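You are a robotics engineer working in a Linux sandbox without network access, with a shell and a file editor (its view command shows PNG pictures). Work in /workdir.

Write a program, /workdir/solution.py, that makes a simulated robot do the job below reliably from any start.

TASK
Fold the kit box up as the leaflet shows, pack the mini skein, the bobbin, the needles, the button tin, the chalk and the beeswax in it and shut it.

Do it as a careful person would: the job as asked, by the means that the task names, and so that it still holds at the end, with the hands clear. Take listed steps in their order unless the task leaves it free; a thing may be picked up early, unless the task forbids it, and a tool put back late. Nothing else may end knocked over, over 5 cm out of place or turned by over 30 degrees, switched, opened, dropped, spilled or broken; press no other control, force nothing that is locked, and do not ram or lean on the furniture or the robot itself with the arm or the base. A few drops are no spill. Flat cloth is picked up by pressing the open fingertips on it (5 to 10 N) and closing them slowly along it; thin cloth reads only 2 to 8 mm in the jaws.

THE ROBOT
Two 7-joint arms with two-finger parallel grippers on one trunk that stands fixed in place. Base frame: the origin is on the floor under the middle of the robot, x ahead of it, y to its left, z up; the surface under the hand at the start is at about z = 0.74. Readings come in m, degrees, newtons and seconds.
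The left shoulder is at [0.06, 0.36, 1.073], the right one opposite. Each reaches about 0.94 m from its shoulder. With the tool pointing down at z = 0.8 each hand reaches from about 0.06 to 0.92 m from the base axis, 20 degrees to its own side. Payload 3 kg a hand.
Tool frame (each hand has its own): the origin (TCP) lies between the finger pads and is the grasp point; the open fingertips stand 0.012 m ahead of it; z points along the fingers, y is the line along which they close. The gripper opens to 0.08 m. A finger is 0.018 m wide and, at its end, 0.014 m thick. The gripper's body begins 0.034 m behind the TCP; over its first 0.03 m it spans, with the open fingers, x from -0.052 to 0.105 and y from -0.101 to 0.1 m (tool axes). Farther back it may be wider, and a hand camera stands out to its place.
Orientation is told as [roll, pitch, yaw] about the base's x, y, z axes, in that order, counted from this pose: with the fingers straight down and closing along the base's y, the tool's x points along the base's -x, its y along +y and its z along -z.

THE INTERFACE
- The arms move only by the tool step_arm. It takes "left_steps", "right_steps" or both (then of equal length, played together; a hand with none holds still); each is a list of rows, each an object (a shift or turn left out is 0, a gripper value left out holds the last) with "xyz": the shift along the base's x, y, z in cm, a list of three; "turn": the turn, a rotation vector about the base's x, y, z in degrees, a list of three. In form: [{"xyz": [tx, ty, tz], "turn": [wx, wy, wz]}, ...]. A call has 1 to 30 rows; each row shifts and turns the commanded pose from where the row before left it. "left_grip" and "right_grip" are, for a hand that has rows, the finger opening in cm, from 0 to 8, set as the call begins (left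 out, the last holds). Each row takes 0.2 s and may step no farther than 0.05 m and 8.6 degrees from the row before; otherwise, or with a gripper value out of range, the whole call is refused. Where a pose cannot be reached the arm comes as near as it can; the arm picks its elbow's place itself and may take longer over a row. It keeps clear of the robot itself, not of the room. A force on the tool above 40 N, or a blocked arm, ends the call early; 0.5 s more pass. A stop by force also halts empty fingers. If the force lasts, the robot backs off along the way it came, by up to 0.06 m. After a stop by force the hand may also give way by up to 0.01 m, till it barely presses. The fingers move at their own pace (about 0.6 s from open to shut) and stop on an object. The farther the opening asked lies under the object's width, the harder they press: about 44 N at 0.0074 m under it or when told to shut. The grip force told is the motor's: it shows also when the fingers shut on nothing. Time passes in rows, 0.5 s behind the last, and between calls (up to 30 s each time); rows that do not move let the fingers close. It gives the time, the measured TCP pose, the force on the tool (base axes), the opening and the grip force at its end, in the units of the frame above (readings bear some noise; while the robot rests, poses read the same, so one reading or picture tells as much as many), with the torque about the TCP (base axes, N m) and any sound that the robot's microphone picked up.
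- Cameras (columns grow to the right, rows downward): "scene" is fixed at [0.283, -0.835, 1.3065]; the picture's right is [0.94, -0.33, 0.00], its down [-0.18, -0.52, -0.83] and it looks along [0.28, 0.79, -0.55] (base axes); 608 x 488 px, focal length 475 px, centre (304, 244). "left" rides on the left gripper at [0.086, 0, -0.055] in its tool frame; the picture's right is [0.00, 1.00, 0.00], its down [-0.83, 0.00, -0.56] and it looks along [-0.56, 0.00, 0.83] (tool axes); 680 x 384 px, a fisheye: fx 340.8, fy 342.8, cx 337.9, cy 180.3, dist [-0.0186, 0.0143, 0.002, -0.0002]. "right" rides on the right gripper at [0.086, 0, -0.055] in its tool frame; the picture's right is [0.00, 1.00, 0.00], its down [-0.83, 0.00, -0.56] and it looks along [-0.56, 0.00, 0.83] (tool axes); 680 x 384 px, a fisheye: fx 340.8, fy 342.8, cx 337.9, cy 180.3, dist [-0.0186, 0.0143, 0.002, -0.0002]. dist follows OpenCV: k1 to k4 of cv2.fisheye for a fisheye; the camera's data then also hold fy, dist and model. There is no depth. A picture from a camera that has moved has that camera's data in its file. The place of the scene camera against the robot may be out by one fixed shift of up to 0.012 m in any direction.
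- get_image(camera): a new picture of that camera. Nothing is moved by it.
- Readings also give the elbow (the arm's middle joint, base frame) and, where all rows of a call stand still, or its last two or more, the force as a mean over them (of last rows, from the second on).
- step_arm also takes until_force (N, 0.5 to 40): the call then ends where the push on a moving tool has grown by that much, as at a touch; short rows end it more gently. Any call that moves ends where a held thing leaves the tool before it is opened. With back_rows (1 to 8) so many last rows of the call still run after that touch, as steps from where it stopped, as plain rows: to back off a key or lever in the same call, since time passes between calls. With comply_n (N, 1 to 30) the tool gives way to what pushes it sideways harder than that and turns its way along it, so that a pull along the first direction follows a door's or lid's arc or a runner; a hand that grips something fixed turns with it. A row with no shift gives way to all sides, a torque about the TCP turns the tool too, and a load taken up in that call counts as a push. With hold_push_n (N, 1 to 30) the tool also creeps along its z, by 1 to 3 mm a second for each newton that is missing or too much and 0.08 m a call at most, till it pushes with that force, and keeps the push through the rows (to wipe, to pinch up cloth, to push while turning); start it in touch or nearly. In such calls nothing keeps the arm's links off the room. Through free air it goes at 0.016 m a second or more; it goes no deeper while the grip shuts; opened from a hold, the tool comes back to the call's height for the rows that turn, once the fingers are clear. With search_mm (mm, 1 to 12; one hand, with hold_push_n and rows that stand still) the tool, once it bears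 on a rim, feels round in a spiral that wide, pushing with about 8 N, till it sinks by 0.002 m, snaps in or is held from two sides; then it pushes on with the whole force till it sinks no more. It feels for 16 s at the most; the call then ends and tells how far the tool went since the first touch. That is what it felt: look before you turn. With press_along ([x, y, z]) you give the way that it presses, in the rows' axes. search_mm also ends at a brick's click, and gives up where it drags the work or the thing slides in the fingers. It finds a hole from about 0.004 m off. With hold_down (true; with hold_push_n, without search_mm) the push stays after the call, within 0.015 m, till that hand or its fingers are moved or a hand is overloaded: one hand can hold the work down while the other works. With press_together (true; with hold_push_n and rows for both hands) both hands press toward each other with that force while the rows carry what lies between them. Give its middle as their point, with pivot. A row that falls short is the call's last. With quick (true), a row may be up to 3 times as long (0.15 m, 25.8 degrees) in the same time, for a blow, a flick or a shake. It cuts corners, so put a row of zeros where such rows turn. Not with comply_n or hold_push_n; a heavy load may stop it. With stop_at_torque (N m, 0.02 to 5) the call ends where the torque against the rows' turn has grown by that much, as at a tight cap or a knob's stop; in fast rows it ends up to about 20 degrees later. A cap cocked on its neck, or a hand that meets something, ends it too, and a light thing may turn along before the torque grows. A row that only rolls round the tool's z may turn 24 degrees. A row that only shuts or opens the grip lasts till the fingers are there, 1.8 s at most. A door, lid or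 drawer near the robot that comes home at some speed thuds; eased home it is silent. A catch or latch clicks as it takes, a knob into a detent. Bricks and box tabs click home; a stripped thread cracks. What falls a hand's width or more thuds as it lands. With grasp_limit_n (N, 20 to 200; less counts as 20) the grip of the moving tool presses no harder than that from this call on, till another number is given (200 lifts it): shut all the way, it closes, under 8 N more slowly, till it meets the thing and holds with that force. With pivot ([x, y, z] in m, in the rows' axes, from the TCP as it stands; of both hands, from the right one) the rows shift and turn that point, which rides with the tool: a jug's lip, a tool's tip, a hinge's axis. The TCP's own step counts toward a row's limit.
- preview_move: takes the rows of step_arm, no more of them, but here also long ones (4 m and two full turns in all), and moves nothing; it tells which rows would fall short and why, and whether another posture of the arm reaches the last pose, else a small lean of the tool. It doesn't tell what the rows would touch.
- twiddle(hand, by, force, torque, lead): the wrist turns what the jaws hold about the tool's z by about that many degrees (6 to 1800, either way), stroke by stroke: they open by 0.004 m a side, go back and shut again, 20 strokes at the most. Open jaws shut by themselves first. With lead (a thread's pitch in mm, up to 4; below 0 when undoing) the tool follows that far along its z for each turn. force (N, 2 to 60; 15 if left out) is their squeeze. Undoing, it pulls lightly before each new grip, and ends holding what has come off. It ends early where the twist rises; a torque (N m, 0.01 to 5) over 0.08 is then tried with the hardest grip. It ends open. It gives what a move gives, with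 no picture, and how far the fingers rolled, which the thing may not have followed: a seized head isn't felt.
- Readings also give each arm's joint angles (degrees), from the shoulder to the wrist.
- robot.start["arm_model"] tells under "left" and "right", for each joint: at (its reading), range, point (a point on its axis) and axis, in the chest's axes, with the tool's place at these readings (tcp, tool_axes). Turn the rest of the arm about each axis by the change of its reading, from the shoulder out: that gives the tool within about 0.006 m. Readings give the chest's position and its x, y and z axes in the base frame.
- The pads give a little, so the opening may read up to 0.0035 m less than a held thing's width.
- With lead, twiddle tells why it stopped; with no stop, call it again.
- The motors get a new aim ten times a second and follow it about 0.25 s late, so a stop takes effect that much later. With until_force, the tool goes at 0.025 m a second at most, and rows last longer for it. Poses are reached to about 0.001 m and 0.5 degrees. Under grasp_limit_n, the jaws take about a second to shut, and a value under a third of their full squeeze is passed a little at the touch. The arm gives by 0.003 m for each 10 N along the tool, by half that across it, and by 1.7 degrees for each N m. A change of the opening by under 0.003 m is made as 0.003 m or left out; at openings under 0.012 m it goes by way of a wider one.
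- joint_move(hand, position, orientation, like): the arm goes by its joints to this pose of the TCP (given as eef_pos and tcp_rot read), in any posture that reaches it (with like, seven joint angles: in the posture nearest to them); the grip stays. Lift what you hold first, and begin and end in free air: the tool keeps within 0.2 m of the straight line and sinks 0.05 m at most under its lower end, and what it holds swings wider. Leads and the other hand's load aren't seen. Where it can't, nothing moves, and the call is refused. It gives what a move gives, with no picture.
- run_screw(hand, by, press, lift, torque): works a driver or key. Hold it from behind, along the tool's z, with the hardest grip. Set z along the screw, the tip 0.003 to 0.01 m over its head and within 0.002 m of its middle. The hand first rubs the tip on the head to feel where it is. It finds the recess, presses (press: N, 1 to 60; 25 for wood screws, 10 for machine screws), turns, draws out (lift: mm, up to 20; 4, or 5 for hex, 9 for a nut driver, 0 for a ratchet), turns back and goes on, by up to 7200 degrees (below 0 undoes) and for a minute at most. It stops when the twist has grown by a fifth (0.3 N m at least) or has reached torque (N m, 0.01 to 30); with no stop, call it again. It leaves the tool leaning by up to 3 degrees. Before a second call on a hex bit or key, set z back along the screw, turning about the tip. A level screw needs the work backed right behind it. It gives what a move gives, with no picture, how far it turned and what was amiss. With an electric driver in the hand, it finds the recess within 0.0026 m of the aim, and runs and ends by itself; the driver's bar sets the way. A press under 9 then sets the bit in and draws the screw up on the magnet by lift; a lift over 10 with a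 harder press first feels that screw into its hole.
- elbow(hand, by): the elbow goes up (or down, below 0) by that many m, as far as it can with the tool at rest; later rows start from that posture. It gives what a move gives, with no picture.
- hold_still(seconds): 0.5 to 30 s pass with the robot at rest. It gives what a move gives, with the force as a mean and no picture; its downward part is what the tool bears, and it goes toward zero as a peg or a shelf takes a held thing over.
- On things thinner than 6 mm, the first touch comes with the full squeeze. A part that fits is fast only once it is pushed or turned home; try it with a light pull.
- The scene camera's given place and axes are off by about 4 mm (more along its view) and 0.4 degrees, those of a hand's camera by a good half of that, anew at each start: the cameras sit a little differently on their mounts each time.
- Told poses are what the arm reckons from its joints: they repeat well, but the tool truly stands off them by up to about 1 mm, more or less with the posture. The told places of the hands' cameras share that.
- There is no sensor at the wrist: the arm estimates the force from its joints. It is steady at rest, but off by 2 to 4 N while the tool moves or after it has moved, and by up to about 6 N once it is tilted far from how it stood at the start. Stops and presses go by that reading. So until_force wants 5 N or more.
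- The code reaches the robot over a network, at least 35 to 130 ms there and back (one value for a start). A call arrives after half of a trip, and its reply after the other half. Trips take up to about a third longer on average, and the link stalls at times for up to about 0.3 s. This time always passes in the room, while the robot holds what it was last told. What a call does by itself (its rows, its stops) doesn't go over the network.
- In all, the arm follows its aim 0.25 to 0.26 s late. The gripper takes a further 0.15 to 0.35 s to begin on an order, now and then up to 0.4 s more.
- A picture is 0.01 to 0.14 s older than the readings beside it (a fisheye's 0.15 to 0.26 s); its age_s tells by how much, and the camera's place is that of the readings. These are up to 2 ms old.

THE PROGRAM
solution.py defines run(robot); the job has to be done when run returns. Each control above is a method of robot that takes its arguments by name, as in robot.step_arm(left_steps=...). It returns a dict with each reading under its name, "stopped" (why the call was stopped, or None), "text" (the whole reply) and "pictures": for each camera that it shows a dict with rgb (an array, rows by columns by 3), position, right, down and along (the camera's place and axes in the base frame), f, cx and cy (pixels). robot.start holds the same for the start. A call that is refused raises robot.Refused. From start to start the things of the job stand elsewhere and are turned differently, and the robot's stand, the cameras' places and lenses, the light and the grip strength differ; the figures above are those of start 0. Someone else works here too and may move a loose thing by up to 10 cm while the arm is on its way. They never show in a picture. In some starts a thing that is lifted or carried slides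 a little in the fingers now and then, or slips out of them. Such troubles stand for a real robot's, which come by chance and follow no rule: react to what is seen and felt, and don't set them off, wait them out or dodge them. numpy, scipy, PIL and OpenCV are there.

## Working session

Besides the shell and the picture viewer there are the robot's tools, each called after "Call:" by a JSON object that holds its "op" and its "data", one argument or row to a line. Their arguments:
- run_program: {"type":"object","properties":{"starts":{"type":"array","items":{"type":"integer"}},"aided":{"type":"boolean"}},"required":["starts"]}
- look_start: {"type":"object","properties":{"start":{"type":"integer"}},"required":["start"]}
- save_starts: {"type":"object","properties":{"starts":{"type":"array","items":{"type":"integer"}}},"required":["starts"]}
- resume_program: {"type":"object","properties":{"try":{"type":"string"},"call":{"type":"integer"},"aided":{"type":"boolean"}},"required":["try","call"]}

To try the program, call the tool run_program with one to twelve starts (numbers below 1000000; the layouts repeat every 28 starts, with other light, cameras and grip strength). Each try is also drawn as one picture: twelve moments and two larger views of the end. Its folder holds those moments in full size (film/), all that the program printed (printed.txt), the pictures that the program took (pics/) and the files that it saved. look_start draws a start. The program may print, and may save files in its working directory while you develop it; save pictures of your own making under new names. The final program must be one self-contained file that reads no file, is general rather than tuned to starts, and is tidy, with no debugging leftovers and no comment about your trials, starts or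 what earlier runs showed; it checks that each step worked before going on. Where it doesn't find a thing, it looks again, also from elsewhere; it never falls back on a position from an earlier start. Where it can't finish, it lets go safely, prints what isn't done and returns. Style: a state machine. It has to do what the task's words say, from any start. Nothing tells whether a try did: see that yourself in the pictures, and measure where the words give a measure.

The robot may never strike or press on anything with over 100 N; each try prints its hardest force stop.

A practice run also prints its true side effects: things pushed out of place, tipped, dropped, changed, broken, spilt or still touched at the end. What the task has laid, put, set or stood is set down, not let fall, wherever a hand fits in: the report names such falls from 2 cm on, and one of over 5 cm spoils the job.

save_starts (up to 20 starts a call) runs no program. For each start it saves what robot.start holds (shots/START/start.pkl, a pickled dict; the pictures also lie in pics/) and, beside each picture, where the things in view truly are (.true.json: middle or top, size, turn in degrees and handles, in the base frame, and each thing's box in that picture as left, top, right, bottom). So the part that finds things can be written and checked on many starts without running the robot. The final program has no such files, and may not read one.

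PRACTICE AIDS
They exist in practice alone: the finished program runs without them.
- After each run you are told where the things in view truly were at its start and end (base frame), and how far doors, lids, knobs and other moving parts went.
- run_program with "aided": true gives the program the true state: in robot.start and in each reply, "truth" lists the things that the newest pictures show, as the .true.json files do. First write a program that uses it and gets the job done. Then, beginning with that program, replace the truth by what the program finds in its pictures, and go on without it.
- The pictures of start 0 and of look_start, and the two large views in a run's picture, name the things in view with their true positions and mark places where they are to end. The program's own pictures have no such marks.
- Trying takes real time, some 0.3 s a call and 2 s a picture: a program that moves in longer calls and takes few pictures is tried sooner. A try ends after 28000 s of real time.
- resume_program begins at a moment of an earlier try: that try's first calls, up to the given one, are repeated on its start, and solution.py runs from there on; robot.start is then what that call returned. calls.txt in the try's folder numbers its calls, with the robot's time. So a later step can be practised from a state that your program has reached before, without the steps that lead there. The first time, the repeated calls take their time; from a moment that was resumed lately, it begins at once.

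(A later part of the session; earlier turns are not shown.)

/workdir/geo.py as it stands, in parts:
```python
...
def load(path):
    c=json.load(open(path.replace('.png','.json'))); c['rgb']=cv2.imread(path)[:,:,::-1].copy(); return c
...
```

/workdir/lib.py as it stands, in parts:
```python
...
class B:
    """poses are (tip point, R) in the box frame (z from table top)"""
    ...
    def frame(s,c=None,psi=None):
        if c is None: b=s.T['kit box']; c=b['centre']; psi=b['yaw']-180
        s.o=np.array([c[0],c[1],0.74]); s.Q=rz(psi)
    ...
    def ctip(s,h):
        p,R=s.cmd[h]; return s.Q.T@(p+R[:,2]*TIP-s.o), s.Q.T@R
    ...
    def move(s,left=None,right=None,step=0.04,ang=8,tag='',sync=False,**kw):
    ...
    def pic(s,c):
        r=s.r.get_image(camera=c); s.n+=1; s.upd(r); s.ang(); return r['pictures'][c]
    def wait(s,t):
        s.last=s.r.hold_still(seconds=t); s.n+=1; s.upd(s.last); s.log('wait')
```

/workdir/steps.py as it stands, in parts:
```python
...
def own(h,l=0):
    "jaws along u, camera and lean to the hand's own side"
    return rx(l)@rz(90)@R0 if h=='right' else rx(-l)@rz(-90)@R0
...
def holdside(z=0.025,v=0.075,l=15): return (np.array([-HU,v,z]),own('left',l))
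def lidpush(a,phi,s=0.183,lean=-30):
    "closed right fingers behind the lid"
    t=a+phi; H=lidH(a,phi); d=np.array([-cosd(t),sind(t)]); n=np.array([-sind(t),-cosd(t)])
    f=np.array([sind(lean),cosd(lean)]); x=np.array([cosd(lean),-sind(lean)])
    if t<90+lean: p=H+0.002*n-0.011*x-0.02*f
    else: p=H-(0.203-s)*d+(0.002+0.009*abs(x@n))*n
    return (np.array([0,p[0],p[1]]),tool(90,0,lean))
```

```bash
cd /workdir; ls; cat lib.py; cat mk.sh
```

```text
e.py
geo.py
lib.py
mk.sh
mont.py
pics
runs
shots
solution.py
start0
steps.py
v
import numpy as np, json, time
from scipy.spatial.transform import Rotation as Rot
np.set_printoptions(precision=4,suppress=True,linewidth=200)
R0=np.diag([-1.,1,-1])
def Rof(rpy): return Rot.from_euler('xyz',rpy,degrees=True).as_matrix()@R0
def rx(a): return Rot.from_euler('x',a,degrees=True).as_matrix()
def ry(a): return Rot.from_euler('y',a,degrees=True).as_matrix()
def rz(a): return Rot.from_euler('z',a,degrees=True).as_matrix()
def rv(R): return Rot.from_matrix(R).as_rotvec(degrees=True)
TIP=0.012
class Done(Exception): pass
def run(robot):
    try: main(robot)
    except Done: print('DONE early')
class B:
    """poses are (tip point, R) in the box frame (z from table top)"""
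    def __init__(s,robot):
        s.r=robot; s.last=robot.start; s.T={}; s.n=0; s.strict=True; s.upd(robot.start)
        s.cmd={h:s.meas(h) for h in('left','right')}
        s.o=np.array([0,0,0.74]); s.Q=np.eye(3)
    def upd(s,r):
        s.seen=[]
        for t in r.get('truth',[]) or []:
            s.T[t['name']]=t; s.seen.append(t['name'])
    def frame(s,c=None,psi=None):
        if c is None: b=s.T['kit box']; c=b['centre']; psi=b['yaw']-180
        s.o=np.array([c[0],c[1],0.74]); s.Q=rz(psi)
    def meas(s,h): return np.array(s.last[h+'_eef_pos']), Rof(s.last[h+'_tcp_rot'])
    def tip(s,h):
        p,R=s.meas(h); return s.Q.T@(p+R[:,2]*TIP-s.o)
    def ctip(s,h):
        p,R=s.cmd[h]; return s.Q.T@(p+R[:,2]*TIP-s.o), s.Q.T@R
    def world(s,p,R):
        R=s.Q@R; return s.o+s.Q@np.array(p,float)-R[:,2]*TIP, R
    def F(s,h): return s.Q.T@np.array(s.last.get(h+'_mean force',s.last[h+'_ft_force']))
    def move(s,left=None,right=None,step=0.04,ang=8,tag='',sync=False,**kw):
        W={h:[s.world(*w) for w in ws] for h,ws in(('left',left),('right',right)) if ws}
        if sync:
            for h in W: s.cmd[h]=s.meas(h)
        N=max(len(w) for w in W.values())
        for h in W: W[h]+= [W[h][-1]]*(N-len(W[h]))
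        rows={h:[] for h in W}; cur={h:s.cmd[h] for h in W}
        for k in range(N):
            d={h:(W[h][k][0]-cur[h][0], rv(W[h][k][1]@cur[h][1].T)) for h in W}
            n=int(max(max(np.linalg.norm(a)/step,np.linalg.norm(w)/ang) for a,w in d.values())-1e-6)+1
            for h in W:
                rows[h]+=[dict(xyz=[float(x) for x in d[h][0]*100/n],turn=[float(x) for x in d[h][1]/n])]*n; cur[h]=W[h][k]
        M=len(next(iter(rows.values())))
        for i in range(0,M,30):
            s.last=s.r.step_arm(**{h+'_steps':rows[h][i:i+30] for h in W},**kw); s.n+=1; s.upd(s.last)
            if s.last['stopped'] or 'out of reach' in s.last['text']: break
        for h in s.cmd: s.cmd[h]=s.meas(h) if (s.last['stopped'] or 'hold_push_n' in kw or h+' hand out of reach' in s.last['text']) else cur.get(h,s.cmd[h])
        s.log(tag,W)
        if ('out of reach' in s.last['text'] or (s.last['stopped'] and 'until_force' not in kw)) and s.strict: raise Done
        return s.last['stopped']
    def log(s,tag,hs=('left','right')):
        m=f"#{s.n} {tag}"
        for h in hs:
            e=s.tip(h)-s.ctip(h)[0]
            f=lambda a,d=1:','.join(f'{x:.{d}f}' for x in a)
            m+=f" {h[0].upper()} {f(s.tip(h)*1000)} F{f(s.F(h),1 if h+'_mean force' in s.last else 0)}"+(f" w{s.last[h+'_gripper_width']*1000:.1f}" if s.last[h+'_gripper_width']>0.0003 else '')
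        if s.last['stopped']: m+=' STOP '+str(s.last['stopped'])[8:60]
        for l in s.last['text'].split('\n'):
            if not l.startswith(('t:','left_','right_','chest','stopped in','stops so far')) and 'joints allow' not in l and l.strip(): m+=' ['+l[:160]+']'
        print(m+s.angs())
    def ang(s): print('   ',s.angs())
    def angs(s):
        b=s.T['kit box']; c=s.Q.T@(np.array(b['centre'])-s.o)
        ab={'left side':'LS','right side':'RS','left front ear':'LFE','right front ear':'RFE','left back ear':'LBE','right back ear':'RBE','front wall':'FW','wall top':'WT','inner wall':'IW','back wall':'BW','lid':'LID','left lid wing':'LW','right lid wing':'RW','lid flap':'FL'}
        s.A={v:s.T['kit box '+k]['now'] for k,v in ab.items() if 'kit box '+k in s.T}
        return f" || {c[0]*1000:.0f},{c[1]*1000:.0f},{c[2]*1000:.0f} y{b['yaw']:.0f} t{b['tilt']} "+' '.join(f"{v}={s.T['kit box '+k]['now']:.0f}" for k,v in ab.items() if 'kit box '+k in s.seen and abs(s.T['kit box '+k]['now'])>0.6)
    def pic(s,c):
        r=s.r.get_image(camera=c); s.n+=1; s.upd(r); s.ang(); return r['pictures'][c]
    def wait(s,t):
        s.last=s.r.hold_still(seconds=t); s.n+=1; s.upd(s.last); s.log('wait')
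#!/bin/bash
cat lib.py "$@" > solution.py
```

```bash
cd /workdir; cat steps.py; echo ------; cat e.py; ls runs | tail -20
```

```text
def sind(a): return np.sin(np.radians(a))
def cosd(a): return np.cos(np.radians(a))
HU=0.1015
def turn180(pose): return (rz(180)@pose[0], rz(180)@pose[1])
def lifter(s,u,z,a,l=10,w=0.04):
    "outer pad's lower edge at distance u from the middle; lean a (positive = inward)"
    M=rx(l)@ry(a)
    p=(np.array([-u,0,z+0.009*sind(l)])+M@[w,0,0],M@rz(90)@R0)
    return p if s<0 else turn180(p)
def fence(s,gap,z=0.0):
    "fence for side s"
    if s<0: return (np.array([0.163+gap,0,0.014*sind(17)+z]),rx(-17)@R0)
    return (np.array([-0.103-0.009-gap,0,0.007+(z if z>0.01 else 0)]),ry(-12)@R0)
def side(b,s,over=135,hold=25):
    P,F=('right','left') if s<0 else ('left','right')
    def mv(p,f,**k):
        k={ {'pg':P+'_grip','fg':F+'_grip'}.get(n,n):v for n,v in k.items()}
        return b.move(**{P:p,F:f},**k)
    mv([lifter(s,0.165,0.15,-3),lifter(s,0.162,0.1,-3),lifter(s,0.162,0.008,-3)],[fence(s,0.012,0.15),fence(s,0.012,0.08),fence(s,0.012,0.008)],pg=8,fg=0 if s<0 else 8,tag='above')
    mv([lifter(s,0.16,0.0003,-3),lifter(s,0.153,0.0003,-3)],[fence(s,0.009,-0.0005),fence(s,-0.001,-0.0005)],step=0.004)
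    L=[fence(s,-0.007,-0.004)]; U=0.1465
    mv([lifter(s,U,0.0003,-3)]*3,L*3,step=0.004,tag='squeeze')
    W=[]
    for A in (3,6,9,12,15,18,21,25,30,35,40,45,50,55,55):
        z=0.053*sind(A)+0.0003; u=U-0.053*(1-cosd(A))-0.0015*sind(A)+0.004*max(0,A-20)/35
        lean=np.degrees(np.arcsin((z-0.0035)/0.094)) if z>0.0035 else np.degrees(np.arcsin((z-0.0035)/0.08))
        W.append(lifter(s,u,z-0.002*A/55,min(lean,5)))
    mv(W,L,step=0.01,tag='lift')
    L=[fence(s,-0.001,-0.002)]
    def push(u,z): return (np.array([s*(u+0.009),0,z]),R0)
    mv([lifter(s,0.145,0.036,0),lifter(s,0.155,0.05,0),push(0.158,0.045),push(0.158,0.008)],L,step=0.02,tag='release')
    L=[fence(s,-0.003,-0.003)]
    W=[push(HU+0.053*cosd(A)-0.002,max(0.008,0.053*sind(A)-0.017)) for A in (25,30,40,50,60,70,80)]
    mv(W,L,step=0.01,tag='up')
    r=0.04
    W=[push(HU+r*cosd(A)+0.0015*sind(A)-0.002*sind(A),0.0015+r*sind(A)-0.0015*cosd(A)+0.001*cosd(A)) for A in np.linspace(90,over,8)]
    mv(W+[W[-1]]*2,L,step=0.01,tag='over')
    if hold: b.wait(hold)
    mv(W[::-1]+[push(0.125,0.04),push(0.125,0.1)],[fence(s,0.005,0.002)]*9+[fence(s,0.012,0.08)],step=0.02,tag='back')
    b.wait(5)
def own(h,l=0):
    "jaws along u, camera and lean to the hand's own side"
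    return rx(l)@rz(90)@R0 if h=='right' else rx(-l)@rz(-90)@R0
def ear(b,s,t,over=155,hold=3):
    P,H=('left','right') if t>0 else ('right','left')
    def mv(p,f,**k):
        k={ {'pg':P+'_grip','fg':H+'_grip'}.get(n,n):v for n,v in k.items()}
        return b.move(**{P:p,H:f},**k)
    def hold_(u,z): return (np.array([s*u,-t*0.065,z]),own(H,10))
    def push(E,z=0.024,gap=0.0,r=0.035):
        d=np.array([-s*sind(E),t*cosd(E),0]); n=np.array([s*cosd(E),t*sind(E),0])
        return (np.array([s*HU,t*0.103,z])+r*d+(0.0015+gap+0.016*abs(n[0])+0.009*abs(n[1]))*n,own(P,5))
    mv([push(0,0.1,0.022),push(0,0.024,0.022)],[hold_(0.106,0.1),hold_(0.106,0.03)],pg=0,fg=4,tag='at')
    mv(None,[hold_(HU,0.03)]*4,fg=0,tag='pinch')
    W=[push(E) for E in np.linspace(0,over,14)]
    mv(W+[W[-1]]*2,None,step=0.012,tag='over')
    if hold: b.wait(hold)
    mv(W[:6:-1]+[push(80,gap=0.008),push(80,0.1,0.008)],None,step=0.02)
    mv(None,[hold_(HU,0.03)]*3+[hold_(HU,0.1)],fg=4,tag='free')
HV=0.1065
def D(a): return np.array([cosd(a),sind(a)])
def inner(a,phi,r,off=0.0):
    "point (v,z) on the inner wall, r from its crease, off toward its outer face"
    return np.array([HV,0.0015])+0.053*D(a)+0.0067*D(a+phi/2)+r*D(a+phi)+off*D(a+phi-90)
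def gv(p,lean,dy=0.0,h=0.0,u=0.0):
    "jaws along v; the tool point dy along the jaws and h up the finger lies at p=(v,z); lean>0 to +v"
    M=rx(-lean); return (np.array([u,p[0],p[1]])-M@[0,dy,h],M@R0)
def presser(z,v=-0.1,u=0.0): return gv((v+0.047,z),-2,0.047,u=u)
def front1(b):
    b.move(left=[gv((0.235,0.1),3,0.04),gv((0.235,0.008),3,0.04)],right=[presser(0.1),presser(0.008)],left_grip=8,right_grip=8,tag='above')
    b.move(left=[gv((0.235,-0.0005),3,0.04)],right=[presser(0.003),presser(-0.006,u=-0.003)],step=0.001,tag='press')
    b.move(left=[gv((0.222,-0.0005),3,0.04)],step=0.004)
    U=0.2175-0.012; b.h0=b.meas('right')[0]
    b.move(left=[gv((U,-0.0005),3,0.04)]*3,step=0.002,tag='squeeze')
    W=[]
    for A in (1.5,3,5,7,9,12,15,18,21,24,27,30,33,36,40,45,50,55,55):
        z=0.055*sind(A)-0.0005; v=U-0.055*(1-cosd(A))-0.0015*sind(A)+0.003*max(0,A-20)/35
        lean=np.degrees(np.arcsin((z-0.0035)/0.09))
        W.append(gv((v,z-0.002*A/55),-min(lean,5),0.04))
    b.move(left=W[:10],tag='lift'); b.move(left=W[10:],tag='lift')
    b.move(left=[gv((0.208,0.036),0,0.04),gv((0.225,0.02),0,0.04),gv((0.225,0.002),0,0.04)],step=0.01,tag='release')
    if b.A['WT']+b.A['IW']<8: raise Done
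    d=b.meas('right')[0]-b.h0; d[2]=0; b.o=b.o+d; print('shift',d*1000)
def front2(b):
    W=[]
    for a,phi in ((0,15),(2,25),(4,35),(6,45),(8,55),(8,65),(8,75),(8,85),(8,95),(8,103)):
        e=inner(a,phi,0.051 if a+phi<90 else 0.038,0.0015); W.append(gv((e[0]-0.001,max(0.002,e[1]-0.013*(a+phi<90))),0,0.04))
    b.move(left=W[:4],step=0.006,tag='45'); b.move(left=W[4:]+W[-1:]*3,step=0.01,tag='85')
    b.move(left=[gv((0.2,0.04),0,0.04),gv((0.215,0.04),0,0.04),gv((0.215,0.09),0,0.04)],step=0.02,tag='release')
def front3(b):
    w=0.04
    def G(a,phi,l=15):
        # the inner finger's end on the inner wall's outer face
        k=np.interp(a+phi+l,[160,200],[1,0])
        return gv(inner(a,phi,0.04,0.0015),l,-w/2-0.014*k)
    p,R=G(0,36)
    b.move(left=[(p+[0,0.03,0.06],R),(p+[0,0.03,0],R)],step=0.02,left_grip=4)
    for a,phi in ((0,36),(4,55),(8,75),(25,78),(45,78),(65,78),(78,78)):
        b.move(left=[G(a,phi)]*3,step=0.01,tag=f'{a} {phi}')
    b.move(right=[presser(0.01),presser(0.03,-0.11),presser(0.1,-0.2)],step=0.02)
    b.move(left=[G(88,90)]*3,step=0.01,tag='flat')
    b.pic('scene')
    for z,l in ((0.04,12),(0.03,6),(0.02,0)):
        b.move(left=[gv((0.108,z),l,w/2)]*3,step=0.005,tag=f'z{z}')
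    b.move(left=[gv((0.108,0.018),0,0.01)]*4,left_grip=2,step=0.005)
    b.move(left=[gv((0.108,0.018),0,0.005)]*5,left_grip=0,step=0.005,tag='shut')
    b.wait(1)
    b.move(left=[gv((0.103,0.018),0)]*3+[gv((0.103,0.1),0)],left_grip=4,tag='free')
def holdfront(z=0.018,dv=0.0,l=0): return gv((0.103+dv,z),l)
def gvr(p,lean,dy=0.0,h=0.0,u=0.0):
    "mirror of gv about v=0 (p is given mirrored)"
    return gv((-p[0],p[1]),-lean,-dy,h,u)
def flap1(b,E=0.407,Wd=0.045):
    b.move(right=[gvr((E+0.017,0.1),3,0.04),gvr((E+0.017,0.008),3,0.04)],right_grip=8,tag='above')
    b.move(right=[gvr((E+0.017,-0.0005),3,0.04),gvr((E+0.004,-0.0005),3,0.04)],step=0.004)
    U=E-0.014
    b.move(right=[gvr((U,-0.0005),3,0.04)]*3,step=0.002,tag='squeeze'); b.log('',('left',))
    W=[]; r=Wd+0.002
    for A in (1.5,3,5,7,9,12,15,18,21,24,27,30,33,36,40,45,50,55,55):
        z=r*sind(A)-0.0005; v=U-r*(1-cosd(A))-0.0015*sind(A)+0.003*max(0,A-20)/35
        lean=np.degrees(np.arcsin((z-0.0035)/0.09))
        W.append(gvr((v,z-0.002*A/55),-min(lean,8),0.04))
    b.move(right=W[:10],tag='lift'); b.move(right=W[10:],tag='lift')
    b.move(right=[gvr((E-0.01,0.032),0,0.04),gvr((E+0.008,0.02),0,0.04),gvr((E+0.008,0.002),0,0.04)],step=0.01,tag='release')
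def flap2(b,over=100,hold=0):
    H=0.362
    W=[gvr((H+0.045*cosd(A)-0.002,max(0.004,0.045*sind(A)-0.015)),0,0.04) for A in (20,30,40,50,60,70,80)]
    b.move(right=W,step=0.008,tag='up')
    r=0.034
    W=[gvr((H+r*cosd(A)-0.0005*sind(A),0.0015+r*sind(A)-0.0005*cosd(A)),0,0.04) for A in np.linspace(90,over,5)]
    b.move(right=W+W[-1:]*2,step=0.008,tag='over')
    if hold: b.wait(hold)
    b.move(right=W[::-1]+[gvr((H+0.035,0.034),0,0.04),gvr((H+0.035,0.07),0,0.04)],step=0.02,tag='release')
def lidH(a,phi): return np.array([-HV,0.0015])+0.0525*np.array([-cosd(a),sind(a)])+0.203*np.array([-cosd(a+phi),sind(a+phi)])
def flapgrip(a,phi,lean=0,d=0.025):
    return gv(lidH(a,phi)+d*np.array([sind(lean),cosd(lean)]),lean)
SG={'left':1,'right':-1}; OTHER={'left':'right','right':'left'}
def tool(yaw=0,lu=0,lv=0): return rx(-lv)@ry(lu)@rz(yaw)@R0
def panel(b,s,P,hinge,Wd,v0,first,over,hold):
    F=OTHER[P]; h=SG[P]; E=hinge+Wd
    def mv(p,f,**k):
        k={ {'pg':P+'_grip','fg':F+'_grip'}.get(n,n):v for n,v in k.items()}
        return b.move(**{P:p,F:f},**k)
    def lift(u,z,a,l=10):
        M=rx(-h*l)@ry(-s*a)
        return (np.array([s*u,v0,z+0.009*sind(l)])+M@[-s*0.04,0,0],tool(-90*h,-s*a,h*l))
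    def fen(gap,z):
        if first: return (np.array([-s*(E+0.009+gap),v0,0.014*sind(17)+z]),tool(0,0,-h*17))
        return (np.array([-s*(hinge+0.0015+0.009+gap),v0,0.001+z]),tool(0,-s*6,0))
    def push(u,z): return (np.array([s*(u+0.009),v0,z]),tool(0,0,0))
    mv([lift(E+0.011,0.15,-3),lift(E+0.008,0.1,-3),lift(E+0.008,0.008,-3)],[fen(0.012,0.15),fen(0.012,0.08),fen(0.012,0.008)],pg=8,fg=0 if first else 8,tag='above')
    mv([lift(E+0.006,0.0003,-3),lift(E-0.001,0.0003,-3)],[fen(0.009,-0.0005),fen(-0.001,-0.0005)],step=0.004)
    L=[fen(-0.007,-0.004)]; U=E-0.0075
    mv([lift(U,0.0003,-3)]*3,L*3,step=0.004,tag='squeeze')
    W=[]
    for A in (3,6,9,12,15,18,21,25,30,35,40,45,50,55,55):
        z=Wd*sind(A)+0.0003; u=U-Wd*(1-cosd(A))-0.0015*sind(A)+0.004*max(0,A-20)/35
        lean=np.degrees(np.arcsin((z-0.0035)/0.094)) if z>0.0035 else np.degrees(np.arcsin((z-0.0035)/0.08))
        W.append(lift(u,z-0.002*A/55,min(lean,5)))
    mv(W,L,step=0.01,tag='lift')
    L=[fen(-0.001,-0.002)]
    mv([lift(E-0.009,0.68*Wd,0),lift(E+0.001,0.05,0),push(E+0.004,0.045),push(E+0.004,0.006)],L,step=0.02,tag='release')
    L=[fen(-0.003,-0.003)]
    W=[push(hinge+Wd*cosd(A)-0.002,max(0.006,Wd*sind(A)-0.017)) for A in (25,30,40,50,60,70,80)]
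    mv(W,L,step=0.01,tag='up')
    r=Wd-0.012
    W=[push(hinge+r*cosd(A)-0.0005*sind(A),0.0015+r*sind(A)-0.0005*cosd(A)) for A in np.linspace(90,over,8)]
    mv(W+[W[-1]]*2,L,step=0.01,tag='over')
    if hold: b.wait(hold)
    mv(W[::-1]+[push(hinge+0.024,r),push(hinge+0.024,0.1)],[fen(0.005,0.002)]*9+[fen(0.012,0.08)],step=0.02,tag='back')
    b.wait(3)
def holdside(z=0.025,v=0.075,l=15): return (np.array([-HU,v,z]),own('left',l))
def lidpush(a,phi,s=0.183,lean=-30):
    "closed right fingers behind the lid"
    t=a+phi; H=lidH(a,phi); d=np.array([-cosd(t),sind(t)]); n=np.array([-sind(t),-cosd(t)])
    f=np.array([sind(lean),cosd(lean)]); x=np.array([cosd(lean),-sind(lean)])
    if t<90+lean: p=H+0.002*n-0.011*x-0.02*f
    else: p=H-(0.203-s)*d+(0.002+0.009*abs(x@n))*n
    return (np.array([0,p[0],p[1]]),tool(90,0,lean))
------
def main(robot):
    b=B(robot); b.frame([0.5232,0.032],2.2)
    Hs=lambda z=0.04,v=0.062:holdside(z,v,33)
    b.move(left=[holdside()]*2+[Hs()],left_grip=3); b.move(left=[Hs()]*4,left_grip=0,tag='pinch')
    p,R=lidpush(7,0)
    b.move(right=[(p+[0,-0.05,0.2],R),(p+[0,-0.05,0.01],R),(p+[0,0,0.01],R)],right_grip=0,tag='under')
    b.move(right=[lidpush(a,3) for a in range(15,86,10)],step=0.02,tag='90')
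    b.move(right=[lidpush(88,3,s,-35) for s in (0.16,0.1,0.05,0.05,0.05)],step=0.02,tag='low')
    b.move(right=[lidpush(92,f,0.05,np.interp(f,[10,50],[-35,-10])) for f in (10,20,30,40,50,50,50)],step=0.005,tag='50')
    b.pic('scene')
    b.move(left=[Hs()]*2+[Hs(0.065,0.08),Hs(0.075,0.125),(np.array([-0.03,0.135,0.06]),own('left',25)),(np.array([0,0.122,0.035]),own('left',25))],left_grip=2,tag='fence')
    for f,s in ((60,0.055),(70,0.06),(75,0.07),(80,0.08),(85,0.09),(90,0.1),(92,0.1)):
        b.move(right=[lidpush(90,f,s,-10)]*3,step=0.01,tag=f'{f}')
    b.wait(10); b.pic('scene')
    p,R=b.ctip('right')
    b.move(right=[(p+[0,0,0.02],R)]*2,step=0.005,tag='off')
    b.move(right=[(p+[0,-0.1,0.15],R),(p+[0.1,-0.2,0.2],R)],tag='off'); b.wait(10); b.pic('scene')
028_start5
029_start5
030_start5
031_start5
032_start5
033_start5
034_start5
035_start5
036_start5
037_start5
038_start5
039_start5
040_start5
041_start5
042_start5
043_start5
044_start5
045_start5
046_start5
047_start5
```

```bash
cd /workdir; ls runs/047_start5 runs/047_start5/film runs/047_start5/pics; cat runs/047_start5/printed.txt; tail -15 runs/047_start5/calls.txt | cut -c1-200; ls start0/pics
```

```text
runs/047_start5:
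calls.txt
film
film.png
pics
printed.txt
solution.py

runs/047_start5/film:
00_593s.png
01_593s.png
02_621s.png
03_621s.png
04_621s.png
05_621s.png
06_641s.png
07_641s.png
08_641s.png
09_641s.png
10_642s.png
11_642s.png

runs/047_start5/pics:
269_scene.json
269_scene.png
276_scene.json
276_scene.png
#1  L -101.5,62.1,40.0 F-1,-2,3 w29.7 || -0,0,1 y-178 t0 LS=89 RS=90 RBE=92 FW=90 WT=74 IW=104 BW=6 LW=93 RW=91 FL=89
#2 pinch L -101.4,62.1,40.1 F-0.8,-0.6,3.3 w2.5 || -0,0,2 y-178 t0 LS=89 RS=90 RBE=92 FW=90 WT=74 IW=104 BW=6 LW=93 RW=91 FL=89
#3 under R 1.3,-363.5,18.3 F2,-8,1 || -0,2,2 y-178 t0 LS=89 RS=90 RBE=92 FW=90 WT=74 IW=104 BW=6 LW=93 RW=91 FL=89
#4 90 R 0.3,-127.6,236.2 F-0,-2,0 || -1,0,2 y-178 t0 LS=89 RS=90 RBE=92 FW=90 WT=74 IW=104 BW=79 LID=11 LW=93 RW=91 FL=89
#5 low R -0.0,-117.4,103.4 F-0.3,-2.6,0.6 || -0,1,2 y-178 t0 RS=90 LBE=90 RBE=92 FW=90 WT=74 IW=104 BW=84 LID=9 LW=93 RW=91 FL=89
#6 50 R 0.9,-70.2,89.8 F-1.0,-3.9,2.5 || 1,3,2 y-177 t0 LS=89 RS=90 LBE=91 RBE=92 FW=90 WT=74 IW=104 BW=90 LID=50 LW=93 RW=91
     || 1,3,2 y-177 t0 LS=89 RS=90 LBE=91 RBE=92 FW=90 WT=74 IW=104 BW=90 LID=50 LW=93 RW=91 FL=89
#8 fence L -102.9,70.0,56.3 F-2,-4,3 w19.6 STOP in row 4 (left hand): the arm was blocked (hand on s [the left forearm leant on something, up to 85 N] || -1,8,1 y-176 t0 LS=89 RS=90 LBE=91 RBE=92 FW=90 WT=74 IW=104 BW=90 LID=46 LW=93 RW=90 FL=89
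DONE early
196 595.4 s step_arm
197 602.0 s step_arm
198 603.0 s step_arm
199 613.7 s hold_still
200 617.9 s step_arm
201 620.4 s step_arm
202 620.5 s get_image
203 622.2 s step_arm
204 624.0 s step_arm
205 628.6 s step_arm
206 633.9 s step_arm
207 636.5 s step_arm
208 640.6 s step_arm
209 640.8 s get_image
210 642.4 s step_arm
000_left.json
000_left.png
000_right.json
000_right.png
000_scene.json
000_scene.png
```

View /workdir/start0/pics/000_scene.png

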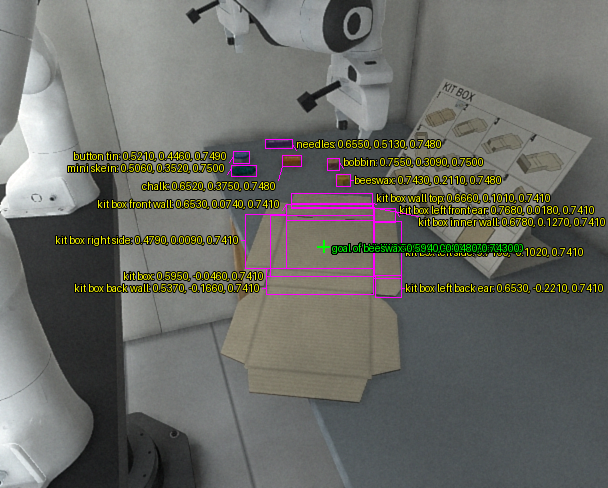

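View /workdir/runs/047_start5/film/11_642s.png

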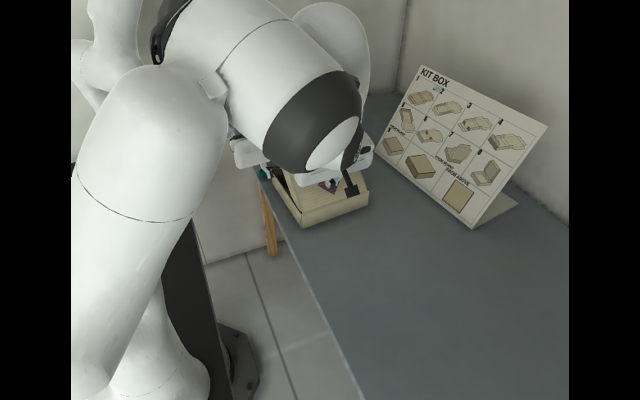

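View /workdir/runs/047_start5/pics/276_scene.png

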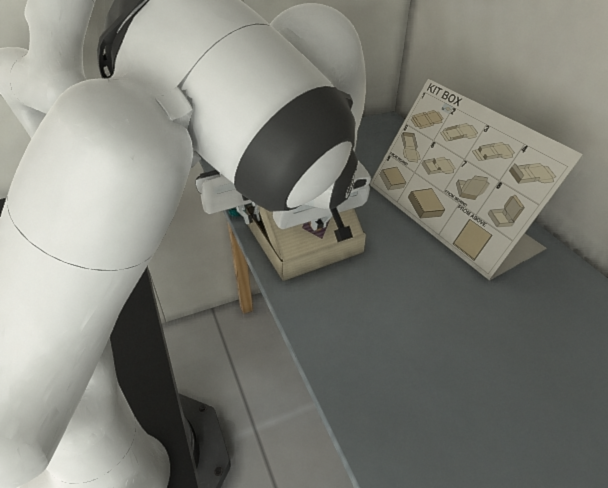

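```bash
cd /workdir; cat > e.py <<'E'
def main(robot):
    b=B(robot); b.frame([0.5232,0.032],2.2)
    s=robot.start
    for k in s:
        if k not in('pictures','truth','text','arm_model'): print(k,s[k])
    b.pic('left')
E
./mk.sh steps.py e.py; python3 - <<'E'
import pickle,json
s=pickle.load(open('/workdir/shots/5/start.pkl','rb'))
print(json.dumps(s['arm_model']['left'],default=lambda o:o.tolist())[:1500])
t=json.load(open('/workdir/shots/5/pics/000_scene.true.json')) if False else None
import glob; print(glob.glob('/workdir/shots/5/*')+glob.glob('/workdir/shots/5/pics/*'))
E
```

```text
{"at": [-13.8, -38.74, 2.68, 157.16, 1.88, 61.6, -12.63], "range": [[-164.0, 164.0], [-99.0, 99.0], [-164.0, 164.0], [6.0, 174.0], [-164.0, 164.0], [-33.0, 179.0], [-209.0, 119.0]], "point": [[0.06, 0.36, 0.0], [0.06, 0.36, 0.0], [-0.1321, 0.3128, 0.2465], [-0.0687, 0.3244, 0.298], [0.2997, 0.4041, 0.1877], [0.2997, 0.4041, 0.1877], [0.3855, 0.4233, 0.0807]], "axis": [[0.0, 0.0, -1.0], [-0.2386, 0.9711, 0.0], [0.6078, 0.1493, -0.7799], [-0.2029, 0.9788, 0.0293], [-0.8581, -0.1921, 0.4762], [-0.2183, 0.9759, 0.0004], [0.0006, -0.0003, 1.0]], "slides": [false, false, false, false, false, false, false], "tcp": [0.3855, 0.4234, -0.0193], "tool_axes": [[-1.0, 0.0004, 0.0006], [0.0004, 1.0, 0.0003], [-0.0006, 0.0003, -1.0]]}
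['/workdir/shots/5/start.pkl', '/workdir/shots/5/pics', '/workdir/shots/5/pics/000_scene.png', '/workdir/shots/5/pics/000_left.json', '/workdir/shots/5/pics/000_left.png', '/workdir/shots/5/pics/000_scene.json', '/workdir/shots/5/pics/000_scene.true.json', '/workdir/shots/5/pics/000_right.true.json', '/workdir/shots/5/pics/000_right.png', '/workdir/shots/5/pics/000_left.true.json', '/workdir/shots/5/pics/000_right.json']
```

Call:
{"op": "resume_program", "data": {
  "try": "047_start5",
  "call": 210,
  "aided": true
}}

```text
start 5: the program ran to its end; ended at 643 s after 1 calls; force stops 0; side effects: kit lid is still touched; picture: runs/048_start5/film.png
truly, at the start (base frame, m): kit box middle [0.52, -0.049, 0.741], turned -178.0 degrees; mini skein middle [0.419, 0.186, 0.75], turned 85.0 degrees; kit box inside top [0.52, -0.051, 0.743], turned -178.0 degrees; bobbin middle [0.54, 0.451, 0.75], turned 163.0 degrees; needles middle [0.577, 0.351, 0.748], turned 84.0 degrees; button tin middle [0.641, 0.221, 0.749], turned 156.0 degrees; chalk middle [0.461, 0.264, 0.748], turned 158.0 degrees; beeswax middle [0.628, 0.452, 0.748], turned 153.0 degrees; kit box front wall middle [0.516, 0.084, 0.741], turned to -0.0 degrees (shut 90.0, open 0.0); kit box wall top middle [0.516, 0.114, 0.741], turned to -0.0 degrees (shut 90.0, open 0.0); kit box inner wall middle [0.515, 0.143, 0.741], turned to 0.0 degrees (shut 90.0, open 0.0); kit box left front ear middle [0.644, 0.087, 0.741], turned to -0.0 degrees (shut 90.0, open 0.0); kit box left side middle [0.648, -0.046, 0.741], turned to 0.0 degrees (shut 90.0, open 0.0); kit box right front ear middle [0.389, 0.08, 0.741], turned to -0.0 degrees (shut 90.0, open 0.0); kit box right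 side middle [0.392, -0.053, 0.741], turned to 0.0 degrees (shut 90.0, open 0.0); kit box back wall middle [0.524, -0.182, 0.741], turned to -0.0 degrees (shut 90.0, open 0.0)
truly, at the end (base frame, m): kit box middle [0.522, 0.041, 0.741], turned -176.0 degrees; mini skein middle [0.419, 0.186, 0.75], turned 85.0 degrees; kit box lid middle [0.525, 0.008, 0.865], turned to 45.5 degrees (shut 90.0, open 0.0); kit box back wall middle [0.53, -0.065, 0.768], turned to 90.5 degrees (shut 90.0, open 0.0); kit box right side middle [0.421, 0.034, 0.768], turned to 90.1 degrees (shut 90.0, open 0.0); kit box right lid wing middle [0.427, 0.018, 0.853], turned to 89.8 degrees (shut 90.0, open 0.0); kit box wall top middle [0.515, 0.144, 0.795], turned to 74.5 degrees (shut 90.0, open 0.0); kit box right back ear middle [0.457, -0.066, 0.768], turned to 92.0 degrees (shut 90.0, open 0.0); kit box left back ear middle [0.602, -0.057, 0.768], turned to 91.0 degrees (shut 90.0, open 0.0); kit box inner wall middle [0.515, 0.14, 0.77], turned to 104.5 degrees (shut 90.0, open 0.0); kit box front wall middle [0.515, 0.147, 0.768], turned to 89.7 degrees (shut 90.0, open 0.0); kit box left lid wing middle [0.619, 0.031, 0.853], turned to 93.0 degrees (shut 90.0, open 0.0); kit box left side middle [0.624, 0.048, 0.768], turned to 89.3 degrees (shut 90.0, open 0.0); kit box leaflet middle [0.901, -0.031, 0.873], turned -82.0 degrees
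truly, parts that move: kit box front wall turns from 90 (shut) to 0 (open) degrees: -0 at the start, -0 to 89.7 on the way, 89.7 at the end; kit box wall top turns from 90 (shut) to 0 (open) degrees: -0 at the start, -0 to 74.5 on the way, 74.5 at the end; kit box inner wall turns from 90 (shut) to 0 (open) degrees: 0 at the start, 0 to 104.5 on the way, 104.5 at the end; kit box left front ear turns from 90 (shut) to 0 (open) degrees: -0 at the start, -0 to -0 on the way, -0 at the end; kit box left side turns from 90 (shut) to 0 (open) degrees: 0 at the start, 0 to 89.3 on the way, 89.3 at the end; kit box right front ear turns from 90 (shut) to 0 (open) degrees: -0 at the start, -0 to -0 on the way, -0 at the end; kit box right side turns from 90 (shut) to 0 (open) degrees: 0 at the start, 0 to 90.2 on the way, 90.1 at the end; kit box back wall turns from 90 (shut) to 0 (open) degrees: -0 at the start, -0 to 90.5 on the way, 90.5 at the end
stopped stopped in row 4 (left hand): the arm was blocked (hand on something outside); the commanded pose is now the measured one
t 642.4
left_eef_pos [0.4176, 0.1046, 0.8061]
left_tcp_rot [0.0, -32.9, -87.9]
left_ft_force [-2.1, -4.1, 3.5]
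left_wrist_torque [0.43, -0.28, 0.1]
left_gripper_width 0.0196
left_gripper_force 0.1
left_joint angles [-38.3, 38.5, 59.9, 155.8, 7.3, -6.9, -82.8]
left_elbow [0.2841, 0.446, 1.2939]
right_eef_pos [0.5265, -0.0393, 0.843]
right_tcp_rot [0.2, -10.0, 92.2]
right_ft_force [-1.1, -2.5, 2.5]
right_wrist_torque [0.12, 0.03, -0.12]
right_gripper_width 0.0
right_gripper_force 26.8
right_joint angles [163.5, -34.2, -132.7, 125.8, -32.1, 29.4, -39.5]
right_elbow [0.2919, -0.366, 1.3029]
left joints allow a turn about the tool's z of [190.0, -260.0]
the left forearm leant on something, up to 85 N 
chest position [-0.0, 0.0001, 1.0729]
chest axes [[1.0, 0.0, 0.0001], [0.0, 1.0, 0.0], [-0.0001, 0.0, 1.0]]
stops so far 3, the hardest at 44 N
stopped in row 4 (left hand) the arm was blocked (hand on something outside); the commanded pose is now the measured one
     || -1,9,1 y-176 t0 LS=89 RS=90 LBE=91 RBE=92 FW=90 WT=74 IW=104 BW=90 LID=46 LW=93 RW=90
```

```bash
cd /workdir; cat > e.py <<'E'
def main(robot):
    b=B(robot); b.frame([0.5232,0.032],2.2)
    Hs=lambda z=0.035,v=0.075:holdside(z,v,20)
    b.move(left=[holdside()]*2+[Hs()],left_grip=3); b.move(left=[Hs()]*4,left_grip=0,tag='pinch')
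    p,R=lidpush(7,0)
    b.move(right=[(p+[0,-0.05,0.2],R),(p+[0,-0.05,0.01],R),(p+[0,0,0.01],R)],right_grip=0,tag='under')
    b.move(right=[lidpush(a,3) for a in range(15,86,10)],step=0.02,tag='90')
    b.move(right=[lidpush(88,3,s,-35) for s in (0.16,0.1,0.05,0.05,0.05)],step=0.02,tag='low')
    b.move(right=[lidpush(92,f,0.05,np.interp(f,[10,50],[-35,-10])) for f in (10,20,30,40,40,40)],step=0.005,tag='40')
    print(b.last['left_joint angles'])
    b.move(left=[Hs()]*2+[Hs(0.068,0.09),(np.array([-0.09,0.14,0.075]),own('left',15)),(np.array([0,0.14,0.06]),own('left',15)),(np.array([0,0.126,0.03]),own('left',15))],left_grip=2,tag='fence')
    print(b.last['left_joint angles'])
    for f,s in ((50,0.05),(60,0.055),(70,0.06),(75,0.07),(80,0.08),(85,0.09),(90,0.1),(92,0.1)):
        b.move(right=[lidpush(90,f,s,-10)]*3,step=0.01,tag=f'{f}')
    b.wait(10); b.pic('scene'); b.pic('left')
    p,R=b.ctip('right')
    b.move(right=[(p+[0,0,0.02],R)]*2,step=0.005,tag='off')
    b.move(right=[(p+[0,-0.1,0.15],R),(p+[0.1,-0.2,0.2],R)],tag='off'); b.wait(10); b.pic('scene')
E
./mk.sh steps.py e.py
```

```text
(no output)
```

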